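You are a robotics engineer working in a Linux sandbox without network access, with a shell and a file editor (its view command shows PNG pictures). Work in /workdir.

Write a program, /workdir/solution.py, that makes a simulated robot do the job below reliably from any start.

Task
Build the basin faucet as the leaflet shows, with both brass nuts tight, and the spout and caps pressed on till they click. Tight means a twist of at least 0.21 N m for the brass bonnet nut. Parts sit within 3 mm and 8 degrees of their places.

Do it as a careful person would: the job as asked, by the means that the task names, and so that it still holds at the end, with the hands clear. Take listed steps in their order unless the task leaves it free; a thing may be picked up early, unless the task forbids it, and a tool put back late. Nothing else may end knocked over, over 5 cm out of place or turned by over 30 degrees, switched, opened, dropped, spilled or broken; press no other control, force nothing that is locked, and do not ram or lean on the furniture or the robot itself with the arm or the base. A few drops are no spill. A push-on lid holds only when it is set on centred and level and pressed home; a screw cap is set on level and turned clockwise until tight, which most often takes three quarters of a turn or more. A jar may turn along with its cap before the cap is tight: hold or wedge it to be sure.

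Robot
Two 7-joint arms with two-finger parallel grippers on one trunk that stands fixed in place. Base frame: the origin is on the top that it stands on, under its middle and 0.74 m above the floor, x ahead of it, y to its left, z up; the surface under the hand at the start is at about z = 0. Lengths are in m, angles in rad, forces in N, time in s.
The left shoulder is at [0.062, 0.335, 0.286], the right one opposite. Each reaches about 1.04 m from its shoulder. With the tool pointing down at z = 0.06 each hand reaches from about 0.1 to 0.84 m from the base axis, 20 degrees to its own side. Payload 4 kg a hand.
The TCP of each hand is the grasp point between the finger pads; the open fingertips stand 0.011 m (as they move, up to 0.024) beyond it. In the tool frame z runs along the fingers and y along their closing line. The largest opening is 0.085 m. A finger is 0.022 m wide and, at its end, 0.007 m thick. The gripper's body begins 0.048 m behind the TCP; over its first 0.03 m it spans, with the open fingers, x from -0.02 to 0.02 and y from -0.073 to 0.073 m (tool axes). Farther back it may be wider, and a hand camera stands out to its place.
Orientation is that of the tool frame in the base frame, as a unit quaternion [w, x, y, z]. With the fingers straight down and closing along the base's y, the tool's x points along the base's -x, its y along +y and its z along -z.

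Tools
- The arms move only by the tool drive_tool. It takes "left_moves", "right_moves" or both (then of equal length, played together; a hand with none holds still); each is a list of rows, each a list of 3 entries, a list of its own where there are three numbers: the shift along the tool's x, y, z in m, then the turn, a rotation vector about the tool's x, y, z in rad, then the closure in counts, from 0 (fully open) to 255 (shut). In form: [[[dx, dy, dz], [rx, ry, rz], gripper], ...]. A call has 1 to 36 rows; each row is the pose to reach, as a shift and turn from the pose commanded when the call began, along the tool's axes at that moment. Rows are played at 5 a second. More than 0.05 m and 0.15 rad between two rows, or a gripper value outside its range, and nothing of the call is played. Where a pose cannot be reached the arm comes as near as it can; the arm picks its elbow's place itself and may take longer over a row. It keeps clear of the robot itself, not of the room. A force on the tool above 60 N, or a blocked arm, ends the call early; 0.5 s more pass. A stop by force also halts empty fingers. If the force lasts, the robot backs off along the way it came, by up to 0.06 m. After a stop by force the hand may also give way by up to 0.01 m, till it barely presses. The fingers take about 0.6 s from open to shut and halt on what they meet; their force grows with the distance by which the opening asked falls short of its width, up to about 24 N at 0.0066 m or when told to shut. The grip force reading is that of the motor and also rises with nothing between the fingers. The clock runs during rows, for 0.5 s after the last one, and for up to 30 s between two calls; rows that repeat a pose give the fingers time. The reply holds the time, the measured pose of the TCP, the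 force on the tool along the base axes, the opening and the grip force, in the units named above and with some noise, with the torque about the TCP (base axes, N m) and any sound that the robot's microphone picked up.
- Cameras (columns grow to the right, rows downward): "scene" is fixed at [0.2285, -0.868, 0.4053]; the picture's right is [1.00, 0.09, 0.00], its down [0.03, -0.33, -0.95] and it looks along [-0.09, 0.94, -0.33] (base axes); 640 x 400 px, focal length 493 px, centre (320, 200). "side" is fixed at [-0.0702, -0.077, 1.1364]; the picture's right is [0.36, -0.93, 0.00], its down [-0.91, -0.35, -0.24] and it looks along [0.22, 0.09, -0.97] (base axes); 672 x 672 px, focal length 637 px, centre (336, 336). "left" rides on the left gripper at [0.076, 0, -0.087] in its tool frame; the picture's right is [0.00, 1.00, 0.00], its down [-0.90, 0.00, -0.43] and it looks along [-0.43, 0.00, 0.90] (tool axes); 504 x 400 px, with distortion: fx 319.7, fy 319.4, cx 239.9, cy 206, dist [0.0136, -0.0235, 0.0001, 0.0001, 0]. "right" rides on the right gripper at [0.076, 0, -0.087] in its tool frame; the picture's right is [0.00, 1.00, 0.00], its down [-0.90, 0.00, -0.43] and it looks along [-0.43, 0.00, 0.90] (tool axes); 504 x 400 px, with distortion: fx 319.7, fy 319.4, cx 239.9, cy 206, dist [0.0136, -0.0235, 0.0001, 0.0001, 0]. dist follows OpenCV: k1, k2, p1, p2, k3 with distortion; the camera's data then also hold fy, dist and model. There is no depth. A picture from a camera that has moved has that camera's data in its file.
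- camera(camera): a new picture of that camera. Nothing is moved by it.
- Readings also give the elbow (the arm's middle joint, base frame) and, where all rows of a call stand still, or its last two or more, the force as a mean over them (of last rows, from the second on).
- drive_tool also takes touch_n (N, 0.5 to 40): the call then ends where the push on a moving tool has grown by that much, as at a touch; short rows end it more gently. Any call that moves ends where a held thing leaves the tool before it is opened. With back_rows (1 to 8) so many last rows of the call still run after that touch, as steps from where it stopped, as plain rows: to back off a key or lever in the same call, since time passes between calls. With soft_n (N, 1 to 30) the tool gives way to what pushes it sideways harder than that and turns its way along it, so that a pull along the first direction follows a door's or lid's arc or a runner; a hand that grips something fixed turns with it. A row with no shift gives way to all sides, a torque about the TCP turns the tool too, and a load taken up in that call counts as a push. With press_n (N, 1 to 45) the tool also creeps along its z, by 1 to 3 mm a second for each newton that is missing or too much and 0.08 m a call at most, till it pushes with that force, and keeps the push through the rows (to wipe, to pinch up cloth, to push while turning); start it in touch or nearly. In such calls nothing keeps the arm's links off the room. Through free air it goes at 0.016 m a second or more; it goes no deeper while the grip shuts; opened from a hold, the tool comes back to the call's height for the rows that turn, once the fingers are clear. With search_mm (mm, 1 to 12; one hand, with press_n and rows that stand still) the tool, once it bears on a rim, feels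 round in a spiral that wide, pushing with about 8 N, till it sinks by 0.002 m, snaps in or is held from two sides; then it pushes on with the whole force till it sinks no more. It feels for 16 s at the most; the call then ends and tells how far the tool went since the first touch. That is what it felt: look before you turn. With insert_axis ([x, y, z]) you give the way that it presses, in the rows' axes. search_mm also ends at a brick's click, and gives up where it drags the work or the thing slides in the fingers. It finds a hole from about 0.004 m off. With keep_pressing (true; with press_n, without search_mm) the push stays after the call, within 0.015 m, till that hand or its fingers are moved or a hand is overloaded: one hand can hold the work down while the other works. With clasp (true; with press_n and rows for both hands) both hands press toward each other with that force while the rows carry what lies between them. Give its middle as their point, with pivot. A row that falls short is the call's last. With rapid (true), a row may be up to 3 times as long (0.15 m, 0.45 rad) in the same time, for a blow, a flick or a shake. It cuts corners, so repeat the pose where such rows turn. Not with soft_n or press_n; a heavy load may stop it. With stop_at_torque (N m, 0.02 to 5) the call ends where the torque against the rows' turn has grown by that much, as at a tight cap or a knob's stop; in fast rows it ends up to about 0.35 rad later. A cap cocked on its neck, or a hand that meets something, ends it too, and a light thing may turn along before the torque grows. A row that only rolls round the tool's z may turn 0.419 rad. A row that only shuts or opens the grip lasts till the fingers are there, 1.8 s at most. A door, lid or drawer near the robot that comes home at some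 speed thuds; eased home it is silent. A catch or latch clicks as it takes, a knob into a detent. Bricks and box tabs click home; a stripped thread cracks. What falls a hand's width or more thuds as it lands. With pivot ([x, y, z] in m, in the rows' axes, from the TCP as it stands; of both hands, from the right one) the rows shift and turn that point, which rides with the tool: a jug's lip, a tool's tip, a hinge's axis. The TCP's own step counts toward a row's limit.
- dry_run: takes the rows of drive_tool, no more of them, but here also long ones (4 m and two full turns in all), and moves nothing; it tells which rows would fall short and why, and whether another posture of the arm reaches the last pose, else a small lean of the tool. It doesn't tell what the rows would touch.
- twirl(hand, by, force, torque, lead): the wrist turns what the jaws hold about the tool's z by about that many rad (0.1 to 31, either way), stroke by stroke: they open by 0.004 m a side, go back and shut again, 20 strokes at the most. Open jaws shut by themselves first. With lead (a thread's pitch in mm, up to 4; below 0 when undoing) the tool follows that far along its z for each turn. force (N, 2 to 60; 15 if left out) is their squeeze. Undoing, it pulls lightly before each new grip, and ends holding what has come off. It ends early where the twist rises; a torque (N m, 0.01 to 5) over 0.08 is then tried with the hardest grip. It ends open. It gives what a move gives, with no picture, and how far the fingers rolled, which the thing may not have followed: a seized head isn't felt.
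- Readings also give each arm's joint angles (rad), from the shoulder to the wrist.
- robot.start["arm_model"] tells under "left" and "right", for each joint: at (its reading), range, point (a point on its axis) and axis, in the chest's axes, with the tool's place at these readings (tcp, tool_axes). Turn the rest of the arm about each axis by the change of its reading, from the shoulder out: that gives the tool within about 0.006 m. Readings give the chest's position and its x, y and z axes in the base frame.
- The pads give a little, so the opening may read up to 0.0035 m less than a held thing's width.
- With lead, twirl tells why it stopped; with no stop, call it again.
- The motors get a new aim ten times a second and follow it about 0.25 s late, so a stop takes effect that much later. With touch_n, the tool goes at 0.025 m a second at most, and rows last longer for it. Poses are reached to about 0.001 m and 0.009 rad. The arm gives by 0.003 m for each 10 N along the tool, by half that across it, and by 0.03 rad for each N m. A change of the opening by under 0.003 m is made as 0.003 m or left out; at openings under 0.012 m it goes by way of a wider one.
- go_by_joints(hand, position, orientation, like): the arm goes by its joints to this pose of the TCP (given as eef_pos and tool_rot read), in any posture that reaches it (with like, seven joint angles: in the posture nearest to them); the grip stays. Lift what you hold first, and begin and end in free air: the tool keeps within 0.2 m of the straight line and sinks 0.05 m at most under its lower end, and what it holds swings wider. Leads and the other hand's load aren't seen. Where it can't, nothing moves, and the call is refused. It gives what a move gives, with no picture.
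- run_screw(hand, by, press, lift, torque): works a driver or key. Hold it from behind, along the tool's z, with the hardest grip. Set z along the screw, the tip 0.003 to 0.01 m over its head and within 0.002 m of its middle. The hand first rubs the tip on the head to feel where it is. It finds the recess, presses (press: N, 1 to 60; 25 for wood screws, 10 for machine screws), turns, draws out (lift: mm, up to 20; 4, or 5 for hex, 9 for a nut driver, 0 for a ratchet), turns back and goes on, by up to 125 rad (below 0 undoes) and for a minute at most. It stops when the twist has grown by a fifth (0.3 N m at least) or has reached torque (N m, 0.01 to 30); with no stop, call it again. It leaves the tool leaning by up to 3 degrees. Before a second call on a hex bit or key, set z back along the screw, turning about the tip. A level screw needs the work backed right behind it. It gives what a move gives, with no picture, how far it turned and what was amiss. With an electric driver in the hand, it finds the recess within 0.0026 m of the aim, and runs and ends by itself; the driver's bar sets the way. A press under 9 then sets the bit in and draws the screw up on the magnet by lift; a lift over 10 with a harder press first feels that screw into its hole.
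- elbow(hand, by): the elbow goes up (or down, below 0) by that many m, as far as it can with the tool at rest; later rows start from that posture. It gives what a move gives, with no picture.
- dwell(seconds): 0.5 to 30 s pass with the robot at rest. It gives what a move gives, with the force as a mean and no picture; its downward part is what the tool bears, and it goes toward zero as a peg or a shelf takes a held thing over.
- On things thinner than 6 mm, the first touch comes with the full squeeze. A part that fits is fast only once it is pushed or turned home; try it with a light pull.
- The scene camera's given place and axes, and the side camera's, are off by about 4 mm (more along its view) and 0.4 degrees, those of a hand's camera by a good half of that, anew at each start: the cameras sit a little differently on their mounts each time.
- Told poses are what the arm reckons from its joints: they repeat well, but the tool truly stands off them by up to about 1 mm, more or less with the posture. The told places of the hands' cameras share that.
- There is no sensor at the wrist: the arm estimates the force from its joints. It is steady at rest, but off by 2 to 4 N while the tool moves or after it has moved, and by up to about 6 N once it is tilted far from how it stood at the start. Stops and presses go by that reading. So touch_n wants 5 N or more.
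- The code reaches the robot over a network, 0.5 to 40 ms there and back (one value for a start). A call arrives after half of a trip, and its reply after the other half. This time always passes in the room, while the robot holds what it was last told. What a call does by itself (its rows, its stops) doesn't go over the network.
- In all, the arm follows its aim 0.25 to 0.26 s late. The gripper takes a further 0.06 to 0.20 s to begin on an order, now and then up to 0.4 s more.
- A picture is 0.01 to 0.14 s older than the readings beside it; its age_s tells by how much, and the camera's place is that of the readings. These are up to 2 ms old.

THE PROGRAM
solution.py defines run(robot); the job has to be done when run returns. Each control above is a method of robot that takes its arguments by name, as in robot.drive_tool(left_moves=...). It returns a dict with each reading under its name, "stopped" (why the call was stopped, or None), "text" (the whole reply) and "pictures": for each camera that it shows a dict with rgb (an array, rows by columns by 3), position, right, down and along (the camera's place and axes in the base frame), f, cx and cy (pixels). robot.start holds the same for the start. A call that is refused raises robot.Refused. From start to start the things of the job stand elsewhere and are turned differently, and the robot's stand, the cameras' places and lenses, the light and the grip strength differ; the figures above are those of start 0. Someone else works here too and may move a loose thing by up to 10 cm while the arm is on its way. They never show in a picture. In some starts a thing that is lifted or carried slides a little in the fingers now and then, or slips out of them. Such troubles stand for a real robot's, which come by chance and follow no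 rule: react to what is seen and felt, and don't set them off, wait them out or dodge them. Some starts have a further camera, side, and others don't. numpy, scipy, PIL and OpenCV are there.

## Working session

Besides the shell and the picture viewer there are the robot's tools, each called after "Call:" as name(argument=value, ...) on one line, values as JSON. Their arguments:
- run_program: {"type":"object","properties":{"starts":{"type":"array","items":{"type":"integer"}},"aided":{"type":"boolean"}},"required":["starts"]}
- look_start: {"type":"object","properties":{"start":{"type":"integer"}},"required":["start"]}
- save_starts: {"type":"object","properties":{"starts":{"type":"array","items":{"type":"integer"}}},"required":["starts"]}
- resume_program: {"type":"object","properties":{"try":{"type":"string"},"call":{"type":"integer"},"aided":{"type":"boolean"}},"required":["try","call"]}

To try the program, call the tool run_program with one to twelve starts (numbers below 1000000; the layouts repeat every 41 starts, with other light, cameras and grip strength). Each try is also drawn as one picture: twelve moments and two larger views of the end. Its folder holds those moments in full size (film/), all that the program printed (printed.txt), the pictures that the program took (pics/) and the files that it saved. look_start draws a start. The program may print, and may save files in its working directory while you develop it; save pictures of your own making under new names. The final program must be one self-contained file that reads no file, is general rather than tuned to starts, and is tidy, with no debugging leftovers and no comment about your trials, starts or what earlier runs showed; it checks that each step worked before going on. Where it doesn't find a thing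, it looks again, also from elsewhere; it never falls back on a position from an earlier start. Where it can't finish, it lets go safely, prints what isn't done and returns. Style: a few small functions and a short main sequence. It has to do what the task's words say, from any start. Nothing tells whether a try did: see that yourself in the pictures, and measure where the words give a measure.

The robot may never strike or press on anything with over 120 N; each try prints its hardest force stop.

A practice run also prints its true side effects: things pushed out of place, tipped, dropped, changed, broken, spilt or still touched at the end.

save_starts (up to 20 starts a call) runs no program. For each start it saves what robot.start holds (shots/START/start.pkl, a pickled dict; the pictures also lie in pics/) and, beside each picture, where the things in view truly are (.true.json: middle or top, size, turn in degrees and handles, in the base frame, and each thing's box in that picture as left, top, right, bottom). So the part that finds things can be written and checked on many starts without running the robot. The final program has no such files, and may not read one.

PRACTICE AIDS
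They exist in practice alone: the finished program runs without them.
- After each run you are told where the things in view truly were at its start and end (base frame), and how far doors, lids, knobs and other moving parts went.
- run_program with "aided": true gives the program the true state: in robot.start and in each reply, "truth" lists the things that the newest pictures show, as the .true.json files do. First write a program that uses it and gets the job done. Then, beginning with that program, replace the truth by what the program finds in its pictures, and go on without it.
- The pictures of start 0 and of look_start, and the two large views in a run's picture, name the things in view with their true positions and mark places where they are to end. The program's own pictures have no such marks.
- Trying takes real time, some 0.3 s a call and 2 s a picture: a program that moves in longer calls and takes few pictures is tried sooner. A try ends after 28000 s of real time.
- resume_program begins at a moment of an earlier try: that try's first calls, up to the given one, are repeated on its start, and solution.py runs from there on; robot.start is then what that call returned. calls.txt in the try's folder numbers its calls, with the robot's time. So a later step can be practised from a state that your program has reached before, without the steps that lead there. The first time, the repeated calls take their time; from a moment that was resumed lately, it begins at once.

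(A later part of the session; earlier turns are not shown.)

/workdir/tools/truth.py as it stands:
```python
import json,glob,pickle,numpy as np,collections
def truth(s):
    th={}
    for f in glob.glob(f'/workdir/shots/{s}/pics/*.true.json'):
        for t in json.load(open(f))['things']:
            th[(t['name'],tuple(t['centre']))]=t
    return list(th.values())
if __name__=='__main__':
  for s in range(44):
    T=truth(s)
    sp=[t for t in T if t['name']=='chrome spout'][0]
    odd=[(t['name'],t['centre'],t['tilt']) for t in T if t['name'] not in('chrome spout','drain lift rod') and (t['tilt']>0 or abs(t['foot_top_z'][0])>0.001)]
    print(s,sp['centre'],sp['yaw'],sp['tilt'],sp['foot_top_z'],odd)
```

```bash
cd /workdir; cat src/h_job.py
```

```text
# ---------------------------------------------------------------- handling parts

def take(bench, part, goal, choose=choose_way):
    """Looks at a loose part and lifts it; gives the way on which it goes on."""
    for _ in range(4):
        way = choose(bench, part, goal)
        if way is None:
            raise Trouble(f"the {part.kind.name} can't be reached")
        arm, planned = way.arm, part.pose @ way.grip
        travel(bench, arm, planned @ STAND_OFF)
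        arm.set_fingers(way.hold.wide_open)
        bench.review(part, look_twice(bench, arm))
        tool = part.pose @ way.grip
        if alike(tool, planned, 8 * MM, 0.2) and Clearance(bench, part).cost(arm, tool, way.hold.wide_open) < np.inf:
            bench.grasped.append(part.kind)
            grasp(arm, part, way.hold, way.grip)
            bench.loose.remove(part)
            arm.reach(shifted(arm.aim, LIFT * Z), step=0.01)
            return way
    raise Trouble(f"the {part.kind.name} doesn't stay put")


def grasp(arm, part, hold, grip):
    """Slides the open fingers over a part, shuts them on it and measures how it sits in them."""
    arm.hold = hold
    arm.reach(part.pose @ grip @ pose(-0.035 * Z))
    arm.reach(part.pose @ grip, step=0.005, touch_n=8)
    arm.set_fingers((hold.width - hold.squeeze) * MM)
    arm.load, arm.clicked = Part(part.kind, inverse(arm.tool) @ part.pose), False
    arm.load.pose[:3, 3] -= hold.pinch(part.kind, arm.load.pose)[:3, 3] * Y  # the pads centre it
    feel_load(arm)


def let_go(arm):
    """Opens the fingers and backs away along them."""
    arm.load = None
    arm.set_fingers(max(arm.opening, arm.hold.wide_open - 2 * MM))
    arm.move(arm.aim @ pose(-0.03 * Z), step=0.01)
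    arm.move(arm.aim @ pose(-0.06 * Z))
    arm.hold = None


def feel_load(arm):
    """Makes sure that the part is in the fingers, and measures it anew if it has slid or tipped in them."""
    view, kind, T = arm.look(), arm.load.kind, arm.tool @ arm.load.pose
    if arm.opening / MM > arm.hold.width + 2.5:
        arm.lose_load()
    if kind is not SEAT:  # rubber is squashed out of shape
        axis, pinch = arm.hold.pinch(kind, T)[:3, 2:].T
        slack = play((0.1, 0.1, 0), (0.3, 0.5 if kind is ROD else 3, 0), view.tool)
        slack[2, :3] = 2.5 * MM * (Z - view.tool[2, 1] * view.tool[:3, 1])  # down along the pads
        slack[5, 3:] = np.radians(4 if kind is SPOUT else 0.5) * axis
        found = match([view], kind.shape, T, slack, 4, pinch, held=True)[0]
        found = refine([view], kind.shape, found, slack / 2, about=pinch, held=True)
        before, after = (rating([view], kind.shape, there, held=True) for there in (T, found))
        if after[0] < 0.1 or after[1] < 0.15:
            arm.lose_load()
        if (after - before).sum() > 0.07:
            arm.load.pose = inverse(view.tool) @ found
    return view


def set_down(bench, arm, goal):
    """Puts the held part on the table."""
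    part = Part(arm.load.kind, settled(arm.load.kind, goal), 0.4)
    travel(bench, arm, shifted(goal, 0.025 * Z) @ inverse(arm.load.pose))
    feel_load(arm)
    arm.move(shifted(goal, 0.01 * Z) @ inverse(arm.load.pose), step=0.005, touch_n=8)
    arm.move(shifted(goal, -0.5 * MM * Z) @ inverse(arm.load.pose), step=0.002, touch_n=5)
    let_go(arm)
    bench.loose.append(part)
    return part


def hand_over(bench, giver, place, way):
    """Passes the held part to the other hand, at a place in the air."""
    travel(bench, giver, place @ inverse(giver.load.pose))
    near = feel_load(giver)
    part = Part(giver.load.kind, giver.tool @ giver.load.pose)
    travel(bench, way.arm, part.pose @ way.grip @ STAND_OFF)
    way.arm.set_fingers(way.hold.wide_open)
    views, screens = [near, way.arm.look()], placed(HAND + fingers(giver.opening), giver.tool)
    slack, pinch = play((1.5,) * 3, (2,) * 3), giver.hold.pinch(part.kind, part.pose)[:3, 3]
    part.pose = match(views, part.kind.shape, part.pose, slack, 3, pinch, screens=screens)[0]
    part.pose = refine(views, part.kind.shape, part.pose, slack / 2, about=pinch, screens=screens)
    grasp(way.arm, part, way.hold, way.grip)
    let_go(giver)
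    travel(bench, giver, giver.rest)


def fetch(bench, kind, goal):
    """Gets a part into a hand that can take it to the goal; gives that way."""
    parts = bench.loose_parts(kind)
    if not parts:
        raise Trouble(f"no {kind.name} is seen")
    part = next((part for part in parts[:-1] if choose_way(bench, part, goal)), parts[-1])
    for _ in range(5):
        way = take(bench, part, goal)
        if way.final:
            return way
        if way.taker:
            hand_over(bench, way.arm, way.goal, way.taker)
            return way.taker
        part = set_down(bench, way.arm, way.goal)
    raise Trouble(f"the {kind.name} can't be taken to its place")


def put_away(bench, arm):
    """Puts the held part on a free place, as nearly at rest as it can be."""
    draw_out(arm)
    feel_load(arm)
    clearance, kind, grip = Clearance(bench), arm.load.kind, inverse(arm.load.pose)
    places = free_places(bench, clearance)
    for _, goal in cheapest(landings(clearance, arm, kind, arm.hold, grip, places, kind.tilts[0], 180)):
        set_down(bench, arm, goal)


def make_room_for_spout(bench):
    """Moves the parts aside that the spout would stand over."""
    for part in list(bench.loose):
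        if part.kind in (HANDLE, *CAPS) and bench.under_spout()[ROOM.cells(hull_of(part.solids))].any():
            way = take(bench, part, bench.body @ pose(0.1 * Z), way_by_table)
            set_down(bench, way.arm, way.goal)


def free_hands(bench):
    """Leaves both hands empty and clear of the things."""
    for arm in sorted(bench.arms, key=lambda arm: arm.load is not None):
        bench.failed.append(arm.tool)
        for step in (lambda: arm.load and put_away(bench, arm), lambda: arm.hold and let_go(arm)):
            with contextlib.suppress(Trouble, arm.robot.Refused):
                step()


# ---------------------------------------------------------------- building

def as_seen(bench, views, goal, *in_the_way):
    """Where a pose on the body lies by close views of the body, and of a valve that is still open there."""
    screens = [solid for part in (*in_the_way, *bench.fitted) for solid in part.solids]
    body = refine(views, BODY, bench.body, play((1.5, 1.5, 0.7), (0.1, 0.1, 0.3)), (4, 3, 2, 1.5, 1.5), screens=screens)
    if len(bench.fitted) < 4 and len(views) > 1:
        body = refine(views, [VALVES[len(bench.fitted) % 2]], body, play((0.5, 0.5, 0.5)), screens=screens)
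    return body @ inverse(bench.body) @ goal


def line_up(bench, arm, goal):
    """Brings the held part near its goal and looks at both; gives the goal as seen."""
    kind = arm.load.kind
    rise = (kind.entry - kind.release) * MM
    travel(bench, arm, shifted(goal, (rise + 0.045) * Z) @ inverse(arm.load.pose))
    views = look_twice(bench, arm)
    seen = as_seen(bench, views, goal, Part(kind, arm.tool @ arm.load.pose))
    arm.reach(shifted(seen, (rise + 7 * MM) * Z) @ inverse(arm.load.pose), step=0.01)
    feel_load(arm)
    return seen


def lower(arm, goal):
    """Lowers the held part as far as it goes without force; tells whether that is down to the goal."""
    kind = arm.load.kind
    step, slack = (1, 0.85) if kind is SEAT else (3, 6 if kind in CAPS else 2)
    arm.move(shifted(arm.aim, (goal - arm.aim @ arm.load.pose)[2, 3] * Z), step=step * MM, touch_n=6)
    return (arm.tool @ arm.load.pose - goal)[2, 3] < slack * MM


def slip_in(arm, goal):
    """Lowers the held part from right over the goal, and feels for the way in; tells whether it went down."""
    kind = arm.load.kind
    pecks = {SEAT: 5, ROD: 20}.get(kind, 1)  # these would tip in the fingers if they were rubbed on the rim
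    for peck in range(pecks):
        there = shifted(goal, carry(pose(turn=2.4 * peck * Z), 0.8 * MM * np.sqrt(peck + (peck > 0)) * X))
        arm.move(shifted(there, (kind.entry - kind.release + 1.5) * MM * Z) @ inverse(arm.load.pose), step=0.003)
        arm.centre_load(there)
        if lower(arm, goal):
            return True
    if pecks == 1:
        arm.stay(1, search_mm=3, **arm.pushing(9))
        return lower(arm, goal)


def draw_out(arm):
    """Lifts the held part clear of where it goes in."""
    rise = (arm.load.kind.entry + 9) * MM - (arm.aim @ arm.load.pose)[2, 3]
    arm.move(shifted(arm.aim, max(rise, 0) * Z), step=0.005)


def set_on(bench, arm, goal):
    """Sets the held part on the body; gives the pose in which it went on."""
    kind = arm.load.kind
    for _ in range(4):
        if slip_in(arm, line_up(bench, arm, goal)):
            return goal
        draw_out(arm)
        if kind in CARTRIDGES:  # its lugs may lie across the notches
            goal = min((goal @ pose(turn=turn * Z) for turn in (-np.pi / 2, np.pi / 2)),
                       key=lambda T: Clearance(bench).cost(arm, T @ inverse(arm.load.pose), arm.opening, 0.1))
    raise Trouble(f"the {kind.name} doesn't go on")


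def inspect(bench, arm, part):
    """Where a part on the body belongs, and where it is: the rod may lean, and the spout may be turned."""
    views = look_twice(bench, arm)
    home = as_seen(bench, views, part.pose, part)
    if part.kind is SPOUT:
        return home, match(views, SPOUT.shape, home, play((0.3, 0.3, 0.5), (0, 0, 6)), 4)[0]
    return home, standing_rod(views, home, True).pose if part.kind is ROD else home


def regrip(bench, part):
    """Takes a part that is on the body, a nut from straight above, and sets it straight."""
    clearance, hold = Clearance(bench), part.kind.holds[0]
    ways = itertools.product(bench.arms, slants(0 if part.kind is NUT else part.kind.slant))
    for _, arm, grip in cheapest((cost, arm, grip) for arm, slant in ways
                                 for cost, grip in clearance.fitting(arm, part.kind, part.pose, slant)):
        travel(bench, arm, part.pose @ grip @ STAND_OFF)
        arm.set_fingers(hold.wide_open)
        home, seen = inspect(bench, arm, part)
        grasp(arm, Part(part.kind, seen), hold, grip)
        arm.move(home @ grip, rows=4)
        return arm
    raise Trouble(f"the {part.kind.name} can't be reached on the body")


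def screw_tight(arm):
    """Screws the held nut down till the twist has risen well over what is asked."""
    arm.load, start = None, arm.aim
    for _ in range(4):
        arm.call(arm.robot.twirl, start, hand=arm.side, by=30, torque=0.3, force=20, lead=1.5)
        if "torque" in arm.stopped:
            return arm.call(arm.robot.twirl, start, hand=arm.side, by=1, torque=0.4, force=20, lead=1.5)
    raise Trouble("the nut doesn't get tight")


def click_home(arm):
    for force in (10, 15, 20, 25):
        if not arm.clicked:
            arm.stay(6, **arm.pushing(force))
    if not arm.clicked:
        raise Trouble(f"the {arm.load.kind.name} didn't click")


def fasten(arm, part):
    """Screws or presses the held part home, and lets it go."""
    try:
        screw_tight(arm) if part.kind is NUT else click_home(arm)
        part.pose[2, 3], part.fast = part.kind.home * MM, True
    finally:
        let_go(arm)


def shows(bench, view, part):
    """Whether a view shows a part in its place."""
    if part.kind is SEAT:  # it darkens the inside of its valve, which is else brassy
        mouth, plate = (np.vstack([ring_points(r * MM, z * MM, MM)[0] for r in radii])
                        for radii, z in (((2, 4, 6, 8), 26.5), ((24,), 0)))
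        tint = tints(view.rgb) - view.arm.table_tint
        red, blue, light = tint[view.cells(carry(part.pose, mouth))].T
        dark = light < np.median(tint[view.cells(carry(part.pose, plate))][:, 2]) - 0.6
        return (dark & (red - blue < 0.16)).mean() > 0.32
    screens = placed(BODY, bench.body) + [solid for other in bench.fitted for solid in other.solids]
    marks = match([view], part.kind.shape, part.pose, play((0.7, 0.7, 0.5), (0, 0, 1)), 2, screens=screens)[1]
    return marks[0] * marks[1] > (0.3 if part.kind in (NUT, COLLAR) else 0.15)  # these hide edges like their own


def check(bench, arm, part):
    """Makes sure that a part sits in its place, by a look from where the hand is or else from around."""
    views = itertools.chain([arm.look()], bench.look_from(bench.around(arm, part.pose[:3, 3] + 0.01 * Z)))
    if not any(shows(bench, view, part) for view in views):
        raise Trouble(f"the {part.kind.name} isn't in its place")


def stand_up(bench, rod):
    """Takes the rod by its knob, which shows that it stands in its tube, and sets it straight till it stays so."""
    for _ in range(3):
        arm = regrip(bench, rod)
        let_go(arm)
        if alike(*inspect(bench, arm, rod), 1, np.radians(3)):
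            return


def fit(bench, kind, spot):
    """One step of the leaflet."""
    if kind is SPOUT:
        make_room_for_spout(bench)
    way = fetch(bench, kind, bench.body @ pose(np.array([*spot, kind.release]) * MM))
    arm, part = way.arm, Part(kind, way.goal, fast=kind is not NUT and kind not in CLICKING)
    try:
        part.pose = set_on(bench, arm, way.goal)
    except Slipped:
        if apart(arm.tool, way.goal) > 0.04:  # else it may have fallen into its place
            raise
    if arm.load and (kind in CAPS or kind is NUT and tilt_of(arm.tool) > 177):
        bench.fitted.append(part)
        fasten(arm, part)
    else:
        let_go(arm)
        part.pose[2, 3] = (kind.home if part.fast else kind.release) * MM
        stand_up(bench, part) if kind is ROD else check(bench, arm, part)
        bench.fitted.append(part)


def run(robot):
    bench, troubles = Bench(robot), 0
    while len(bench.fitted) < len(STEPS) and troubles < 6:
        try:
            bench.survey()
            for kind, spot in STEPS[len(bench.fitted):]:
                for part in bench.fitted:
                    if not part.fast:
                        fasten(regrip(bench, part), part)
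                fit(bench, kind, spot)
                troubles = 0
        except (Trouble, robot.Refused) as trouble:
            print("trouble:", trouble)
            troubles += 1
            free_hands(bench)
    for arm in bench.arms:
        with contextlib.suppress(Trouble, robot.Refused):
            travel(bench, arm, arm.rest)
    left = [part.kind for part in bench.fitted if not part.fast] + [kind for kind, _ in STEPS[len(bench.fitted):]]
    if left:
        print("not done:", ", ".join(kind.name for kind in left))
```

```bash
cd /workdir; cat dev/logwrap.py; cat tools/build.sh; head -c 5000 runs/023_start132/log.txt | cut -c1-220
```

```text
# ================================================================ DEV ONLY: logging
import pickle as _pk, time as _tm, traceback as _tb
np.set_printoptions(precision=2, suppress=True, linewidth=250)
_LOG = open('log.txt', 'w'); _ST = dict(depth=0, clock=0, call=0, truth=None, stack=[], bench=None); _VIEWS = []; _CALLS = []
_NAMES = {'rubber seat': 'seat', 'red valve cartridge': 'red cartridge', 'blue valve cartridge': 'blue cartridge', 'brass bonnet nut': 'nut', 'chrome valve cover': 'cover', 'nylon bushing': 'bushing', 'chrome spout collar': 'collar', 'chrome spout': 'spout', 'cross handle': 'handle', 'red index cap': 'red cap', 'blue index cap': 'blue cap', 'drain lift rod': 'rod'}
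def _log(*a):
    _LOG.write('%4d %6.1f ' % (_ST['call'], _ST['clock']) + ' ' * _ST['depth'] + ' '.join(map(str, a)) + '\n'); _LOG.flush()
def _err(part, T=None):
    T = part.pose if T is None else T
    pts = next(skin_of(placed(part.kind.shape, T), .002)); c = (pts.min(0) + pts.max(0)) / 2
    if part.kind.name != 'spout': c = carry(T, np.array([0, 0, (next(skin_of(part.kind.shape, .002))[:, 2].max()) / 2]))
    else: c = carry(T, np.array([.049, 0, .042]))
    ts = [t for t in _ST['truth'] or [] if _NAMES.get(t['name']) == part.kind.name]
    if not ts: return 'notruth'
    t = min(ts, key=lambda t: np.linalg.norm(t['centre'] - c))
    return 'true-est %s yaw %s/%.0f tilt %s/%.0f' % ((t['centre'] - c) * 1e3, t['yaw'], np.degrees(bearing(T[:3, 0])), t['tilt'], np.degrees(angle_between(T[:3, 2], Z)))
class _Robot:
    def __init__(s, r): s.r = r; s.start = r.start; s.Refused = r.Refused
    def __getattr__(s, name):
        def call(**k):
            _ST['call'] += 1
            try: r = getattr(s.r, name)(**k)
            except s.Refused as e:
                _log('REFUSED', name, str(e)[:300], np.array(k.get('position', 0)) * 1e3); _CALLS.append((name, k, str(e))); _ST['call'] -= 1; raise
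            _CALLS.append((name, k, {a: ({c: {x: y for x, y in p.items() if x != 'rgb'} for c, p in b.items()} if a == 'pictures' else b) for a, b in r.items()}))
            _ST['clock'] = r.get('clock', _ST['clock'])
            if name == 'camera': _ST['truth'] = r.get('truth'); _ST['pic'] = r['pictures'][k['camera']]; return r
            side = k.get('hand') or ('left' if 'left_moves' in k else 'right' if 'right_moves' in k else None)
            if side:
                heard = [l for l in r['text'].split('\n') if 'heard' in l or 'short' in l]
                rows = k.get(side + '_moves'); opt = {a: b for a, b in k.items() if a not in ('hand', 'position', 'orientation', 'like', 'insert_axis', side + '_moves')}
                miss = 'miss %.1f dq %.2f' % (np.linalg.norm(np.subtract(r[side + '_eef_pos'], k['position'])) * 1e3, np.abs(np.subtract(r[side + '_joint angles'], k['like'])).max()) if 'like' in k else ''
                _log('.', name[:5], side[0], len(rows) if rows else '', np.array(rows[-1][0]) * 1e3 if rows else '', opt or '', '->', np.array(r[side + '_eef_pos']) * 1e3, 'F', np.array(r[side + '_force']).round(1), 'o %.1f' % (r[side + '_opening'] * 1e3), miss,
                     *(['STOP:', r['stopped']] if r['stopped'] else []), *heard, *([r.get('fingers rolled'), r.get('strokes'), np.array(r[side + '_torque']) * 100] if name == 'twirl' or 'stop_at_torque' in k else []))
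            return r
        return call
def _wrap(name, before=None, after=None, owner=None):
    f = getattr(owner, name) if owner else globals()[name]
    def g(*a, **k):
        if before: _log(name, before(*a, **k))
        _ST['depth'] += 1; _ST['stack'].append(name); t = _tm.process_time()
        try: r = f(*a, **k)
        except Trouble as e: _log('TROUBLE in', name, e); raise
        finally: _ST['depth'] -= 1; _ST['stack'].pop()
        if after: _log(name + '=', after(r, *a, **k), 'cpu %.1f' % (_tm.process_time() - t))
        return r
    setattr(owner, name, g) if owner else globals().__setitem__(name, g)
def _p(p): return None if p is None else (p.kind.name, 0, p.pose.copy(), p.mark)
_look = Arm.look
def _look2(arm):
    v = _look(arm); b = _ST['bench']; pic = dict(_ST['pic']); rgb = pic.pop('rgb')
    _VIEWS.append(dict(call=_ST['call'], stack=list(_ST['stack']), pic=pic, tool=v.tool, opening=v.opening, side=arm.side, mount=arm.mount, tint=arm.table_tint, truth=_ST['truth'], load=_p(arm.load), hold=arm.hold and (arm.hold.width, arm.hold.height), step=len(b.fitted)))
    v.index = len(_VIEWS) - 1
    return v
Arm.look = _look2
_init = Bench.__init__
def _init2(s, robot): _init(s, robot); _ST['bench'] = s; _ST['told'] = {a.side: a.mount for a in s.arms}
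Bench.__init__ = _init2
def _note(view, **k): _VIEWS[view.index].update(k); return 'v%d' % view.index
def _way(w): return None if w is None else '%s slant %.0f goal %s' % (w.arm.side, np.degrees(angle_between(w.grip[:3, 2], -Z)), w.goal[:3, 3] * 1e3) + (' THEN ' + _way(w.taker) if w.taker else '' if w.final else ' TABLE tilt %.0f' % tilt_of(w.goal))
def _surveyed(r, b):
    _ST.setdefault('surveys', []).append(dict(body=b.body, loose=[_p(p) for p in b.loose], other=b.other_things.astype(np.float16), mounts={a.side: a.mount for a in b.arms}))
    keep = _ST['truth']; _ST['truth'] = [t for v in _VIEWS[-22:] for t in v['truth'] or []]
    s = 'body %s yaw %.1f ' % (b.body[:3, 3] * 1e3, np.degrees(bearing(b.body[:3, 0]))) + ''.join('\n      %s %s %.2f %s' % (p.kind.name, p.pose[:3, 3] * 1e3, p.mark, _err(p)) for p in b.loose); _ST['truth'] = keep
    return s
_wrap('survey', lambda b: '', _surveyed, Bench)
_wrap('review', None, lambda r, b, p, vs: ' '.join(_note(v, part=_p(p)) for v in vs) + ' %s %s' % (p.pose[:3, 3] * 1e3, _err(p)), Bench)
_sighted = sighted
def sighted(*a, **k):
    r = _sighted(*a, **k)
    if _ST['stack'][-1:] == ['review']: _log('sighted', r.kind.name, r.pose[:3, 3] * 1e3, 'tilt %.0f mark %.2f' % (tilt_of(r.pose), r.mark))
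    return r
_wrap('fit', lambda b, k, s: '=========== %d %s %s' % (len(b.fitted), k.name, s))
_choose = choose_way
def choose_way(b, p, g, *a):
    t = _tm.process_time(); r = _choose(b, p, g, *a)
    if not a: _log('choose_way=', p.kind.name, p.pose[:3, 3] * 1e3, 'tilt %.0f' % tilt_of(p.pose), _way(r), 'cpu %.1f' % (_tm.process_time() - t))
    return r
take.__defaults__ = (choose_way,)
_wrap('shows', None, lambda r, b, v, p: _note(v, part=_p(p)) + ' %s %s' % (r, _err(p)))
_wrap('inspect', None, lambda r, b, a, p: 'off %s turn %s %s' % ((r[1] - r[0])[:3, 3] * 1e3, np.degrees(turn_of(inverse(r[0]) @ r[1])), _err(p, r[1])))
_wrap('standing_rod', None, lambda r, *a: '%s %.2f %s' % (r.pose[:3, 3] * 1e3, r.mark, _err(r)))
_wrap('feel_load', None, lambda v, arm: _note(v, felt=_p(arm.load)) + ' %s %s %s' % (arm.load.pose[:3, 3] * 1e3, np.degrees(arm.load.pose[:2, 2]), _err(arm.load, v.tool @ arm.load.pose)))
_wrap('as_seen', None, lambda r, b, vs, g, *a: ' '.join(_note(v, body=r @ inverse(g) @ b.body, goal=r) for v in vs) + ' %s %.2f' % ((r - g)[:3, 3] * 1e3, np.degrees(turn_of(inverse(g) @ r)[2])))
for _n in ('take', 'grasp', 'let_go', 'line_up', 'set_on', 'set_down', 'hand_over', 'click_home', 'regrip', 'screw_tight', 'check', 'stand_up', 'free_hands', 'make_room_for_spout', 'put_away', 'slip_in'):
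    if _n in globals(): _wrap(_n, lambda *a, **k: '')
_run = run
def run(robot):
    try: _run(_Robot(robot))
    except Exception: _log(_tb.format_exc()); print(_tb.format_exc()[-600:])
    finally:
        b = _ST['bench']; _log('END')
        _pk.dump(dict(calls=_CALLS, views=_VIEWS, surveys=_ST.get('surveys'), start={k: v for k, v in robot.start.items() if k != 'pictures'}, told=_ST['told'], fitted=[_p(p) for p in b.fitted]), open('views.pkl', 'wb'))
#!/bin/bash
# build.sh [dev]
cd /workdir; cat src/*.py > solution.py
[ "$1" = dev ] && cat dev/logwrap.py >> solution.py
python -c "import ast;ast.parse(open('solution.py').read())" && wc -l solution.py
   0    0.0 survey 
   1    8.1  . go_by r    -> [ 496.9 -262.5  924.2] F [-1.6  3.1 -2.4] o 85.1 miss 0.3 dq 0.03
   2   16.4  . go_by l    -> [310.4 308.2 434.7] F [-0.8  1.6 -1.6] o 85.1 miss 0.5 dq 0.09
   3   17.2  . drive l 1 [0. 0. 0.]  -> [310.5 308.2 434.5] F [-0.9  1.7 -1.5] o 85.1 
   4   18.1  . drive l 2 [0. 0. 0.]  -> [310.5 308.2 434.5] F [-0.9  1.7 -1.4] o 85.1 
   7   21.2  . go_by l    -> [419.6 318.1 418.3] F [-1.6  0.9 -0.7] o 85.1 miss 0.2 dq 0.07
  10   24.5  . go_by l    -> [567.8 231.3 404.1] F [-2.5  2.1  0.1] o 85.1 miss 0.4 dq 0.01
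  13   27.9  . go_by l    -> [583.9  44.4 404.3] F [-0.9  2.6  0.9] o 85.1 miss 0.7 dq 0.02
  16   31.7  . go_by l    -> [476.9 175.  416.6] F [-1.5  0.5 -1.5] o 85.1 miss 0.6 dq 0.04
  17   32.9  . drive l 1 [-0.  0.  0.]  -> [477.  175.  416.5] F [-1.6  0.5 -1.5] o 45.1 
  18   33.8  . drive l 2 [-0.  0.  0.]  -> [477.  175.  416.5] F [-1.6  0.7 -1.7] o 45.1 
  21   36.7  . go_by l    -> [316.9  99.  421.6] F [-0.6  0.5 -0.9] o 45.1 miss 0.9 dq 0.20
  22   37.8  . drive l 1 [ 0. -0. -0.]  -> [317.6  99.6 421.3] F [-0.8  0.8 -1.5] o 85.1 
  23   38.7  . drive l 2 [ 0. -0. -0.]  -> [317.6  99.6 421.2] F [-1.1  1.1 -1.3] o 85.1 
  26   41.1  . go_by l    -> [298.  195.4 421.1] F [-0.4 -0.8 -1.1] o 85.1 miss 0.4 dq 0.01
  27   42.4  . drive l 1 [-0.  0.  0.]  -> [298.1 195.4 420.9] F [-0.1 -0.9 -0.6] o 19.5 
  28   43.3  . drive l 2 [-0.  0.  0.]  -> [298.1 195.4 421. ] F [-0.3 -0.9 -0.4] o 19.5 
  31   47.6  . go_by l    -> [497.7 262.6 924. ] F [-3.3  3.2  0.9] o 19.5 miss 0.3 dq 0.02
  32   50.6  . go_by r    -> [ 310.7 -309.5  436.4] F [0.7 2.3 1.1] o 85.1 miss 0.5 dq 0.04
  33   51.3  . drive r 1 [0. 0. 0.]  -> [ 311.1 -309.3  436.5] F [0.6 2.2 1. ] o 85.1 
  34   52.3  . drive r 2 [0. 0. 0.]  -> [ 311.1 -309.3  436.5] F [0.7 2.3 1. ] o 85.1 
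  37   55.3  . go_by r    -> [ 419.1 -318.5  419.8] F [-2.2  1.4  2. ] o 85.1 miss 0.3 dq 0.03
  40   58.6  . go_by r    -> [ 566.9 -232.5  405.2] F [-2.4  0.6 -0.3] o 85.1 miss 0.4 dq 0.05
  43   62.0  . go_by r    -> [583.4 -46.1 405.6] F [-0.7  0.3 -2. ] o 85.1 miss 0.6 dq 0.03
  46   65.9  . go_by r    -> [ 476.9 -176.5  417.3] F [-1.1  1.8  1.1] o 85.1 miss 0.6 dq 0.05
  47   67.0  . drive r 1 [0. 0. 0.]  -> [ 476.8 -176.5  417.3] F [-1.2  1.8  1.2] o 45.1 
  48   68.0  . drive r 2 [0. 0. 0.]  -> [ 476.8 -176.4  417.4] F [-1.1  1.8  1.2] o 45.1 
  51   70.9  . go_by r    -> [ 316.8 -100.3  423.3] F [-1.   1.2 -0.6] o 45.1 miss 1.2 dq 0.10
  52   72.0  . drive r 1 [ 0. -0.  0.]  -> [ 317.5 -100.1  423. ] F [-1.2  1.  -0.9] o 85.1 
  53   73.0  . drive r 2 [ 0. -0.  0.]  -> [ 317.5 -100.1  422.9] F [-1.2  0.9 -0.9] o 85.1 
  56   75.3  . go_by r    -> [ 297.3 -196.6  422.9] F [-2.   1.1  1.4] o 85.1 miss 0.6 dq 0.02
  57   76.7  . drive r 1 [ 0. -0.  0.]  -> [ 297.7 -196.6  422.8] F [-1.8  1.3  1.3] o 20.5 
  58   77.6  . drive r 2 [ 0. -0.  0.]  -> [ 297.7 -196.6  422.8] F [-1.9  1.3  1.4] o 20.5 
  61   97.6  . go_by r    -> [304.9  61.  180. ] F [0.6 0.5 0.8] o 20.5 miss 0.4 dq 0.01
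  62   98.8  . drive r 1 [0. 0. 0.]  -> [304.9  60.9 180.1] F [0.6 0.6 0.8] o 85.1 
  63   99.7  . drive r 2 [0. 0. 0.]  -> [304.9  60.9 180.1] F [0.6 0.5 0.7] o 85.1 
  66  106.1  . go_by r    -> [305.   60.9 180.1] F [-0.4  0.1  0.8] o 85.1 miss 0.2 dq 0.01
  69  112.4  . go_by r    -> [304.7  61.2 179.9] F [-0.5  0.2  1.7] o 85.1 miss 0.7 dq 0.08
  72  127.7  . go_by r    -> [305.3  60.8 180. ] F [-2.1  0.9 -0.1] o 85.1 miss 0.1 dq 0.03
  75  132.2  . go_by r    -> [554.8  -4.4 530.4] F [-1.7  4.2 -3.8] o 85.1 miss 0.7 dq 0.00
  76  135.4  . go_by r    -> [ 496.9 -262.8  924.2] F [-1.7  2.  -2.9] o 85.1 miss 0.3 dq 0.02
  77  138.7  . go_by l    -> [550.1  66.3 517. ] F [ 0.1  0.8 -0.7] o 19.5 miss 0.4 dq 0.05
  78  141.7  . go_by l    -> [305.5  60.7 180. ] F [ 0.   0.  -0.3] o 19.5 miss 0.3 dq 0.02
  79  143.0  . drive l 1 [0. 0. 0.]  -> [305.3  60.8 179.6] F [ 0.2 -0.1 -0.1] o 85.1 
  80  143.9  . drive l 2 [0. 0. 0.]  -> [305.3  60.8 179.6] F [ 0.3  0.  -0.3] o 85.1 
  83  155.0  . go_by l    -> [305.5  60.9 180. ] F [-0.4  1.7 -0.1] o 85.1 miss 0.3 dq 0.04
  86  161.4  . go_by l    -> [305.2  60.6 180.3] F [-1.   0.1 -0.4] o 85.1 miss 0.4 dq 0.01
  88  162.4  standing_rod= [426.   320.86   5.06] 0.25 true-est [-0.09 -0.99  0.47] yaw -91.0/89 tilt 2/2 cpu 0.2
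  88  162.4 survey= body [304.77  60.25   0.03] yaw 179.9 
      rack [426.13 320.85   0.  ] 0.53 notruth
      stand [ 424.38 -265.95    0.  ] 0.43 notruth
      seat [108.61 175.66   0.  ] 0.87 true-est [ 0.39 -0.66  0.  ] yaw 165.0/0 tilt 0/0
      seat [418.52   7.07   0.  ] 0.56 true-est [ 0.48 -0.07  0.  ] yaw -173.0/0 tilt 0/0
      red cartridge [406.61 135.84   0.  ] 0.65 true-est [0.39 0.16 0.  ] yaw -106.0/-18 tilt 0/0
      blue cartridge [459.19 166.28   0.  ] 0.52 true-est [0.81 0.72 0.  ] yaw 97.0/12 tilt 0/0
      nut [185.56 117.85   0.  ] 0.90 true-est [ 0.44 -0.85 -0.  ] yaw 133.0/0 tilt 0/0
      nut [552.51 314.78   0.  ] 0.88 true-est [ 0.49 -0
```

```bash
cd /workdir; cat dev/data.py; cat dev/x6.py; cd dev; python x6.py 2>&1 | tail -30 | cut -c1-200
```

```text
import sys,pickle,glob,types,time,os
sys.path[:0]=['/workdir/tools']
_src=''.join(open(f).read() for f in sorted(glob.glob('/workdir/src/*.py')))
open('/workdir/out/whole.py','w').write(_src); sys.path.insert(0,'/workdir/out')
from whole import *
import whole
from truth import truth
np.set_printoptions(precision=3,suppress=True,linewidth=220)
KINDS={k.name:k for k,_ in STEPS}
NAMES={'rubber seat':'seat','red valve cartridge':'red cartridge','blue valve cartridge':'blue cartridge','brass bonnet nut':'nut','chrome valve cover':'cover','nylon bushing':'bushing','chrome spout collar':'collar','chrome spout':'spout','cross handle':'handle','red index cap':'red cap','blue index cap':'blue cap','drain lift rod':'rod'}
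STARTS=(44,47,48,49,54,55,57,60,65,68,72,76)
def fixed_tool(pic,side,told):
    M=told.copy(); M[:3,3]=(.0757,0,-.0871)
    return shifted(camera_pose(pic)@inverse(M),-np.array({'left':(-1,-.05,1.7),'right':(-.45,-.35,.05)}[side])*MM)
class Bot:
    def __init__(s,start): s.start=start
def survey_data(s,run='016'):
    D=pickle.load(open(f'/workdir/runs/{run}_start{s}/shots.pkl','rb')); st=dict(D['start']); st['pictures']={}
    for x in D['shots']:
        T=pose(st[x['side']+'_eef_pos'],Rotation.from_quat(np.roll(st[x['side']+'_tool_rot'],-1)).as_rotvec())@x['mount']
        st['pictures'][x['side']]=dict(position=T[:3,3],right=T[:3,0],down=T[:3,1],along=T[:3,2])
    arms={k:Arm(Bot(st),k) for k in('left','right')}; views=[]
    for x in D['shots']:
        a=arms[x['side']]; a.opening=x['opening']; views.append(View(x['pic'],fixed_tool(x['pic'],x['side'],x['mount']),a))
    return arms,views
def true_parts(s):
    return [(NAMES[t['name']],pose([*t['centre'][:2],t['foot_top_z'][0]],(0,0,np.radians(t['yaw']))),t) for t in truth(s%41)]
def crop(v,P,half,k,marks=()):
    c=v.pixels(P); M=np.array([[k,0,half*k-c[0]*k],[0,k,half*k-c[1]*k]]); im=cv2.warpAffine(v.rgb[:,:,::-1],M,(int(2*half*k),)*2,flags=cv2.INTER_CUBIC)
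    for sh,T in marks:
        eye=(inverse(T)@v.camera)[:3,3]; P,_=edges_of(sh,eye,0.0015); P=P[in_sight(sh,P,eye)]
        for u in (v.pixels(carry(T,P))@M[:,:2].T+M[:,2]+.5).astype(int):
            if 0<=u[0]<im.shape[1] and 0<=u[1]<im.shape[0]: im[u[1]:u[1]+2,u[0]:u[0]+2]=(255,0,255)
    return im
def sheet(ims,n,name='a'):
    ims=list(ims)+[0*ims[0]]*(-len(ims)%n); cv2.imwrite(f'/workdir/out/{name}.png',np.vstack([np.hstack(ims[k:k+n]) for k in range(0,len(ims),n)]))
def calibrated(s):
    arms,views=survey_data(s); m,body=pickle.load(open(f'/workdir/out/cal{s}.pkl','rb'))
    for k in arms: arms[k].mount=m[k]
    return arms,[v for v in views if v.opening>0.08],body
from PIL import Image
def unp(p): return None if p is None else Part({**KINDS,'rack':RACK,'stand':STAND}[p[0]],p[2],p[3])
class Run:
    def __init__(s,name):
        s.dir=glob.glob(f'/workdir/runs/{name}')[0]; s.D=pickle.load(open(s.dir+'/views.pkl','rb')); s.V=s.D['views']; st=dict(s.D['start']); st['pictures']={}
        for side,m in s.D['told'].items():
            T=pose(st[side+'_eef_pos'],Rotation.from_quat(np.roll(st[side+'_tool_rot'],-1)).as_rotvec())@m
            st['pictures'][side]=dict(position=T[:3,3],right=T[:3,0],down=T[:3,1],along=T[:3,2])
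        s.arms={k:Arm(Bot(st),k) for k in('left','right')}; s.sv=s.D['surveys']
        for k,a in s.arms.items(): a.told_mount=a.mount
        if int(name[:3])<=21:
            for x in s.V: x['tool']=fixed_tool(x['pic'],x['side'],s.D['told'][x['side']])
        if s.sv:
            s.body=s.sv[0]['body']
            for k,a in s.arms.items(): a.mount=s.sv[0]['mounts'][k]
        s.fitted=[unp(p) for p in s.D['fitted']]
        s.files=sorted(glob.glob(s.dir+'/pics/*.png'),key=lambda f:int(os.path.basename(f).split('_')[0])); s.files=[f for f in s.files if not os.path.basename(f).startswith('000_')]
    def view(s,i):
        x=s.V[i]; a=s.arms[x['side']]; a.opening=x['opening']; a.table_tint=x['tint']
        v=View(dict(x['pic'],rgb=np.array(Image.open(s.files[i]).convert('RGB'))),x['tool'],a); v.x=x; return v
    def truth(s,i,name): return [t for t in s.V[i]['truth'] or [] if NAMES.get(t['name'])==name]
def ba_run(name):
    R=Run(name); M=pickle.load(open('/workdir/out/ba.pkl','rb'))[1]
    for k,a in R.arms.items(): a.mount=M.get((name,k),a.mount)
    return R
def tpose(t): return pose([*t['centre'][:2],t['foot_top_z'][0]],(0,0,np.radians(t['yaw'])))
def bench_of(R,k,nfit,angles=None):
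    B=Bench.__new__(Bench); B.arms=list(R.arms.values()); sv=R.sv[k]; B.body=sv['body']; B.loose=[unp(p) for p in sv['loose']]; B.fitted=R.fitted[:nfit]; B.other_things=sv['other'].astype(np.float32); B.surveys=1; B.failed=[]; B.grasped=[]
    return B
def put(arm,tool): arm.tool=arm.aim=tool; arm.angles=arm.posture(tool)
import collections
def why(B,part):
    C=Clearance(B,part)
    for arm in B.arms:
      for hold in part.kind.holds:
        for lean in sorted(slants(48)):
            c=collections.Counter()
            for g in grips_of(part.kind,hold,part.pose,lean,OVER_TABLE):
                tool=part.pose@g
                if C.under(C.near,carry(tool,finger_points(hold.wide_open)),-MM): c['fingers']+=1; continue
                r='ok'
                for n,t in zip('gsu',(tool,tool@STAND_OFF,shifted(tool,LIFT*Z))):
                    a=arm.posture(t)
                    if a is None: r='ik'+n; break
                    tl,j=arm.chain(a); P=carry(tl,HAND_POINTS); links=(np.linspace(j[3],j[5],9)[:,None]+LINK_RING).reshape(-1,3)
                    if C.under(C.far,P,8*MM): r='hand'+n; break
                    if C.under(C.far,links,8*MM): r='link'+n; break
                    if inside(C.columns,P).any(): r='col'+n; break
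                c[r]+=1
            print(arm.side[0],hold.width,lean,dict(c))
def hmap(B,name='a',marks=()):
    h=Clearance(B).near; im=cv2.applyColorMap(np.uint8(np.clip(h/0.3,0,1)**.5*255),cv2.COLORMAP_TURBO)
    for m in marks: cv2.circle(im,tuple(int(x[0]) for x in ROOM.cells(m[None])[::-1]),14,(255,255,255),1)
    cv2.imwrite(f'/workdir/out/{name}.png',im[::-1,::-1])
def saved_bench(name,upto=None):
    R=Run(name); B=bench_of(R,0,0); D=pickle.load(open(f'/workdir/out/sv_{name}.pkl','rb')); B.loose=[unp(p) for p in D['loose']]; B.other_things=D['other']; B.fitted=[]
    for a in B.arms: put(a,a.rest)
    for kind,spot in STEPS[:upto or 0]:
        B.loose.remove(B.loose_parts(kind)[0]); B.fitted.append(Part(kind,B.body@pose(np.array([*spot,kind.home])*MM)))
    kind,spot=STEPS[upto or 0]
    return R,B,B.loose_parts(kind)[0],B.body@pose(np.array([*spot,kind.release])*MM)
def why_fit(B,part,T,slant,lift=LIFT):
    C=Clearance(B,part); kind=part.kind
    for arm in B.arms:
        c=collections.Counter()
        for g in fitting_grips(kind,slant):
            tool=T@g
            if abs(tool[2,1])>=.14 or tool[2,2]>=0: c['unlevel']+=1; continue
            c[reason(C,arm,tool,kind.holds[0].wide_open,lift)]+=1
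        print(arm.side[0],slant,dict(c))
def reason(C,arm,tool,o,lift=LIFT):
    if C.under(C.near,carry(tool,finger_points(o)),-MM): return 'fingers'
    for n,t in zip('gsu',(tool,tool@STAND_OFF,shifted(tool,lift*Z))):
        a=arm.posture(t)
        if a is None: return 'ik'+n
        tl,j=arm.chain(a); P=carry(tl,HAND_POINTS); links=(np.linspace(j[3],j[5],9)[:,None]+LINK_RING).reshape(-1,3)
        if C.under(C.far,P,8*MM): return 'hand'+n
        if C.under(C.far,links,8*MM): return 'link'+n
        if inside(C.columns,P).any(): return 'col'+n
    return 'ok'
from data import *
ims=[]
for s in range(124,136):
    R=Run(f'023_start{s}'); tube=carry(R.body,np.array([-.04,0,0])); tube=np.round(tube/.005)*.005
    out=[]
    for i,x in enumerate(R.V):
        if 'stand_up' in x['stack'] and x['truth']:
            t=R.truth(i,'rod')
            if t:
                k=(('G' if 'feel_load' in x['stack'] else 'r' if 'regrip' in x['stack'] else 'c'),tuple(((t[0]['centre']-tube)*1e3).round().astype(int).tolist()),t[0]['tilt'])
                if not out or out[-1]!=k: out.append(k)
    print(s,' '.join('%s%s/%s'%k for k in out).replace(', ',','))
124 r(0,-1,87)/1 G(0,-1,87)/1 c(2,-1,86)/4 r(2,-1,86)/4 G(2,-1,86)/4 c(2,0,87)/3
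125 r(-1,0,87)/0 G(-1,0,87)/0 c(-2,-1,87)/2
126 r(1,1,87)/0 G(1,1,87)/0 c(0,0,87)/0
127 r(-3,2,86)/4 G(-3,2,86)/4 c(-4,-1,86)/4 r(-4,-1,86)/4
128 r(-4,1,86)/4 G(-4,1,86)/4 c(-1,0,87)/0
129 r(-3,0,87)/3 G(-3,1,87)/3 c(-3,-1,87)/3
130 r(0,0,87)/1 G(0,0,87)/1 c(2,0,86)/4 r(2,0,86)/4 G(2,1,86)/4 c(2,1,86)/4 r(2,1,86)/4 G(2,1,86)/3 c(-2,0,87)/0
131 r(-3,-1,87)/3
132 
133 r(1,-2,87)/3 G(1,-2,87)/3 c(0,-2,87)/3
134 r(-1,0,87)/0 G(-1,0,87)/0 c(0,2,87)/3 r(0,2,87)/3 G(0,2,87)/3 c(-1,-1,87)/0
135 r(-3,1,87)/3 G(-3,2,87)/3 c(2,0,86)/4 r(2,0,86)/4 G(2,0,87)/4 c(-1,0,87)/0
```

```bash
cd /workdir; grep -v '^ *[0-9]* *[0-9.]*  *\. ' runs/023_start132/log.txt | sed -n 24,75p | cut -c1-200; ls shots | head -50 | tr '\n' ' '
```

```text
  88  162.4  take 
  88  162.4   choose_way= seat [108.61 175.66   0.  ] tilt 0 right slant 0 goal [304.86 140.24  53.45] cpu 0.2
  92  200.0   TROUBLE in take the right arm has no free way
  92  200.0  TROUBLE in fit the right arm has no free way
  92  200.0 free_hands 
  92  200.0 survey 
 151  265.9  standing_rod= [424.95 321.22   5.05] 0.38 true-est [ 0.77 -1.29  0.48] yaw -91.0/89 tilt 2/2 cpu 0.1
 151  265.9 survey= body [304.77  60.25   0.03] yaw 179.9 
      rack [425.16 321.21   0.  ] 0.62 notruth
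      stand [ 424.44 -265.59    0.  ] 0.35 notruth
      seat [108.68 175.82   0.  ] 0.67 true-est [ 0.32 -0.82  0.  ] yaw 165.0/0 tilt 0/0
      seat [418.55   7.95   0.  ] 0.59 true-est [ 0.45 -0.95  0.  ] yaw -173.0/0 tilt 0/0
      red cartridge [406.56 136.66   0.  ] 0.54 true-est [ 0.44 -0.66  0.  ] yaw -106.0/-24 tilt 0/0
      blue cartridge [459.1  167.09   0.  ] 0.48 true-est [ 0.9  -0.09  0.  ] yaw 97.0/18 tilt 0/0
      nut [185.52 118.12   0.  ] 0.72 true-est [ 0.48 -1.12 -0.  ] yaw 133.0/0 tilt 0/0
      nut [552.61 314.32   0.  ] 0.88 true-est [ 0.39 -0.32 -0.  ] yaw -101.0/0 tilt 0/0
      cover [303.04 460.66   0.  ] 0.65 true-est [ 0.96 -0.66  0.  ] yaw 66.0/0 tilt 0/0
      cover [252.53 553.03   0.  ] 0.59 true-est [ 0.47 -1.03  0.  ] yaw -112.0/0 tilt 0/0
      bushing [  67.79 -236.91    0.  ] 0.38 true-est [ 0.21 -0.09  0.  ] yaw -101.0/0 tilt 0/0
      collar [ 405.05 -117.65    0.  ] 0.81 true-est [-0.05 -0.35  0.  ] yaw 148.0/0 tilt 0/0
      spout [387.94  69.98  15.02] 0.54 true-est [ 1.87 -3.18 -0.02] yaw 71.0/-109 tilt 90/91
      handle [ 300.66 -364.49    0.  ] 0.44 true-est [1.34 0.49 0.  ] yaw -78.0/12 tilt 0/0
      handle [ 197.81 -253.45    0.  ] 0.42 true-est [ 1.19 -0.55  0.  ] yaw 92.0/2 tilt 0/0
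      red cap [ 327.31 -293.17    0.  ] 0.80 true-est [-0.31 -0.83  0.5 ] yaw -47.0/0 tilt 0/0
      blue cap [207.49   6.62   0.  ] 0.73 true-est [ 0.51 -0.62  0.5 ] yaw -12.0/0 tilt 0/0
      rod [424.95 321.22   5.05] 0.38 true-est [ 0.77 -1.29  0.48] yaw -91.0/89 tilt 2/2 cpu 50.9
 151  265.9 fit =========== 0 seat (0, -80)
 151  265.9  choose_way= seat [108.68 175.82   0.  ] tilt 0 right slant 0 goal [304.86 140.24  53.45] cpu 0.2
 151  265.9  take 
 151  265.9   choose_way= seat [108.68 175.82   0.  ] tilt 0 right slant 0 goal [304.86 140.24  53.45] cpu 0.2
 160  307.0    sighted seat [108.81 174.7    0.86] tilt 0 mark 0.88
 160  307.0   review= v35 v36 [108.81 174.7    0.86] true-est [ 0.19  0.3  -0.86] yaw 165.0/0 tilt 0/0 cpu 0.1
 160  307.0   grasp 
 166  313.2    feel_load= v37 [-0.24 -0.04 28.64] [0.05 0.25] true-est [0.14 0.39 0.14] yaw 165.0/-0 tilt 0/0 cpu 0.1
 167  314.8  set_on 
 167  314.8   line_up 
 174  325.4    as_seen= v38 v39 [-0.25 -0.44  0.08] 0.02 cpu 0.2
 177  328.1    feel_load= v40 [-0.24 -0.04 28.64] [0.05 0.25] true-est [ 0.21  0.1  -0.16] yaw 165.0/-0 tilt 0/0 cpu 0.1
 177  328.1   slip_in 
 184  335.2  let_go 
 188  339.4  check 
 190  340.4   shows= v41 True true-est [ 0.14 -0.24  0.  ] yaw 165.0/-0 tilt 0/0 cpu 0.0
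 190  340.4 fit =========== 1 seat (0, 80)
 190  340.4  take 
 190  340.4   choose_way= seat [418.55   7.95   0.  ] tilt 0 None cpu 2.4
 190  340.4   TROUBLE in take the seat can't be reached
 190  340.4  TROUBLE in fit the seat can't be reached
 190  340.4 free_hands 
 190  340.4 survey 
 251  417.0  standing_rod= [424.83 320.77   5.04] 0.33 true-est [ 0.66 -1.11  0.48] yaw -91.0/89 tilt 2/2 cpu 0.1
 251  417.0 survey= body [304.77  60.25   0.03] yaw 179.9 
      rack [425.11 320.71   0.  ] 0.67 notruth
0 1 10 11 12 13 14 15 16 17 18 19 2 20 21 22 23 24 25 26 27 28 29 3 30 31 32 33 34 35 36 37 38 39 4 40 41 42 43 5 6 7 8 9 
```

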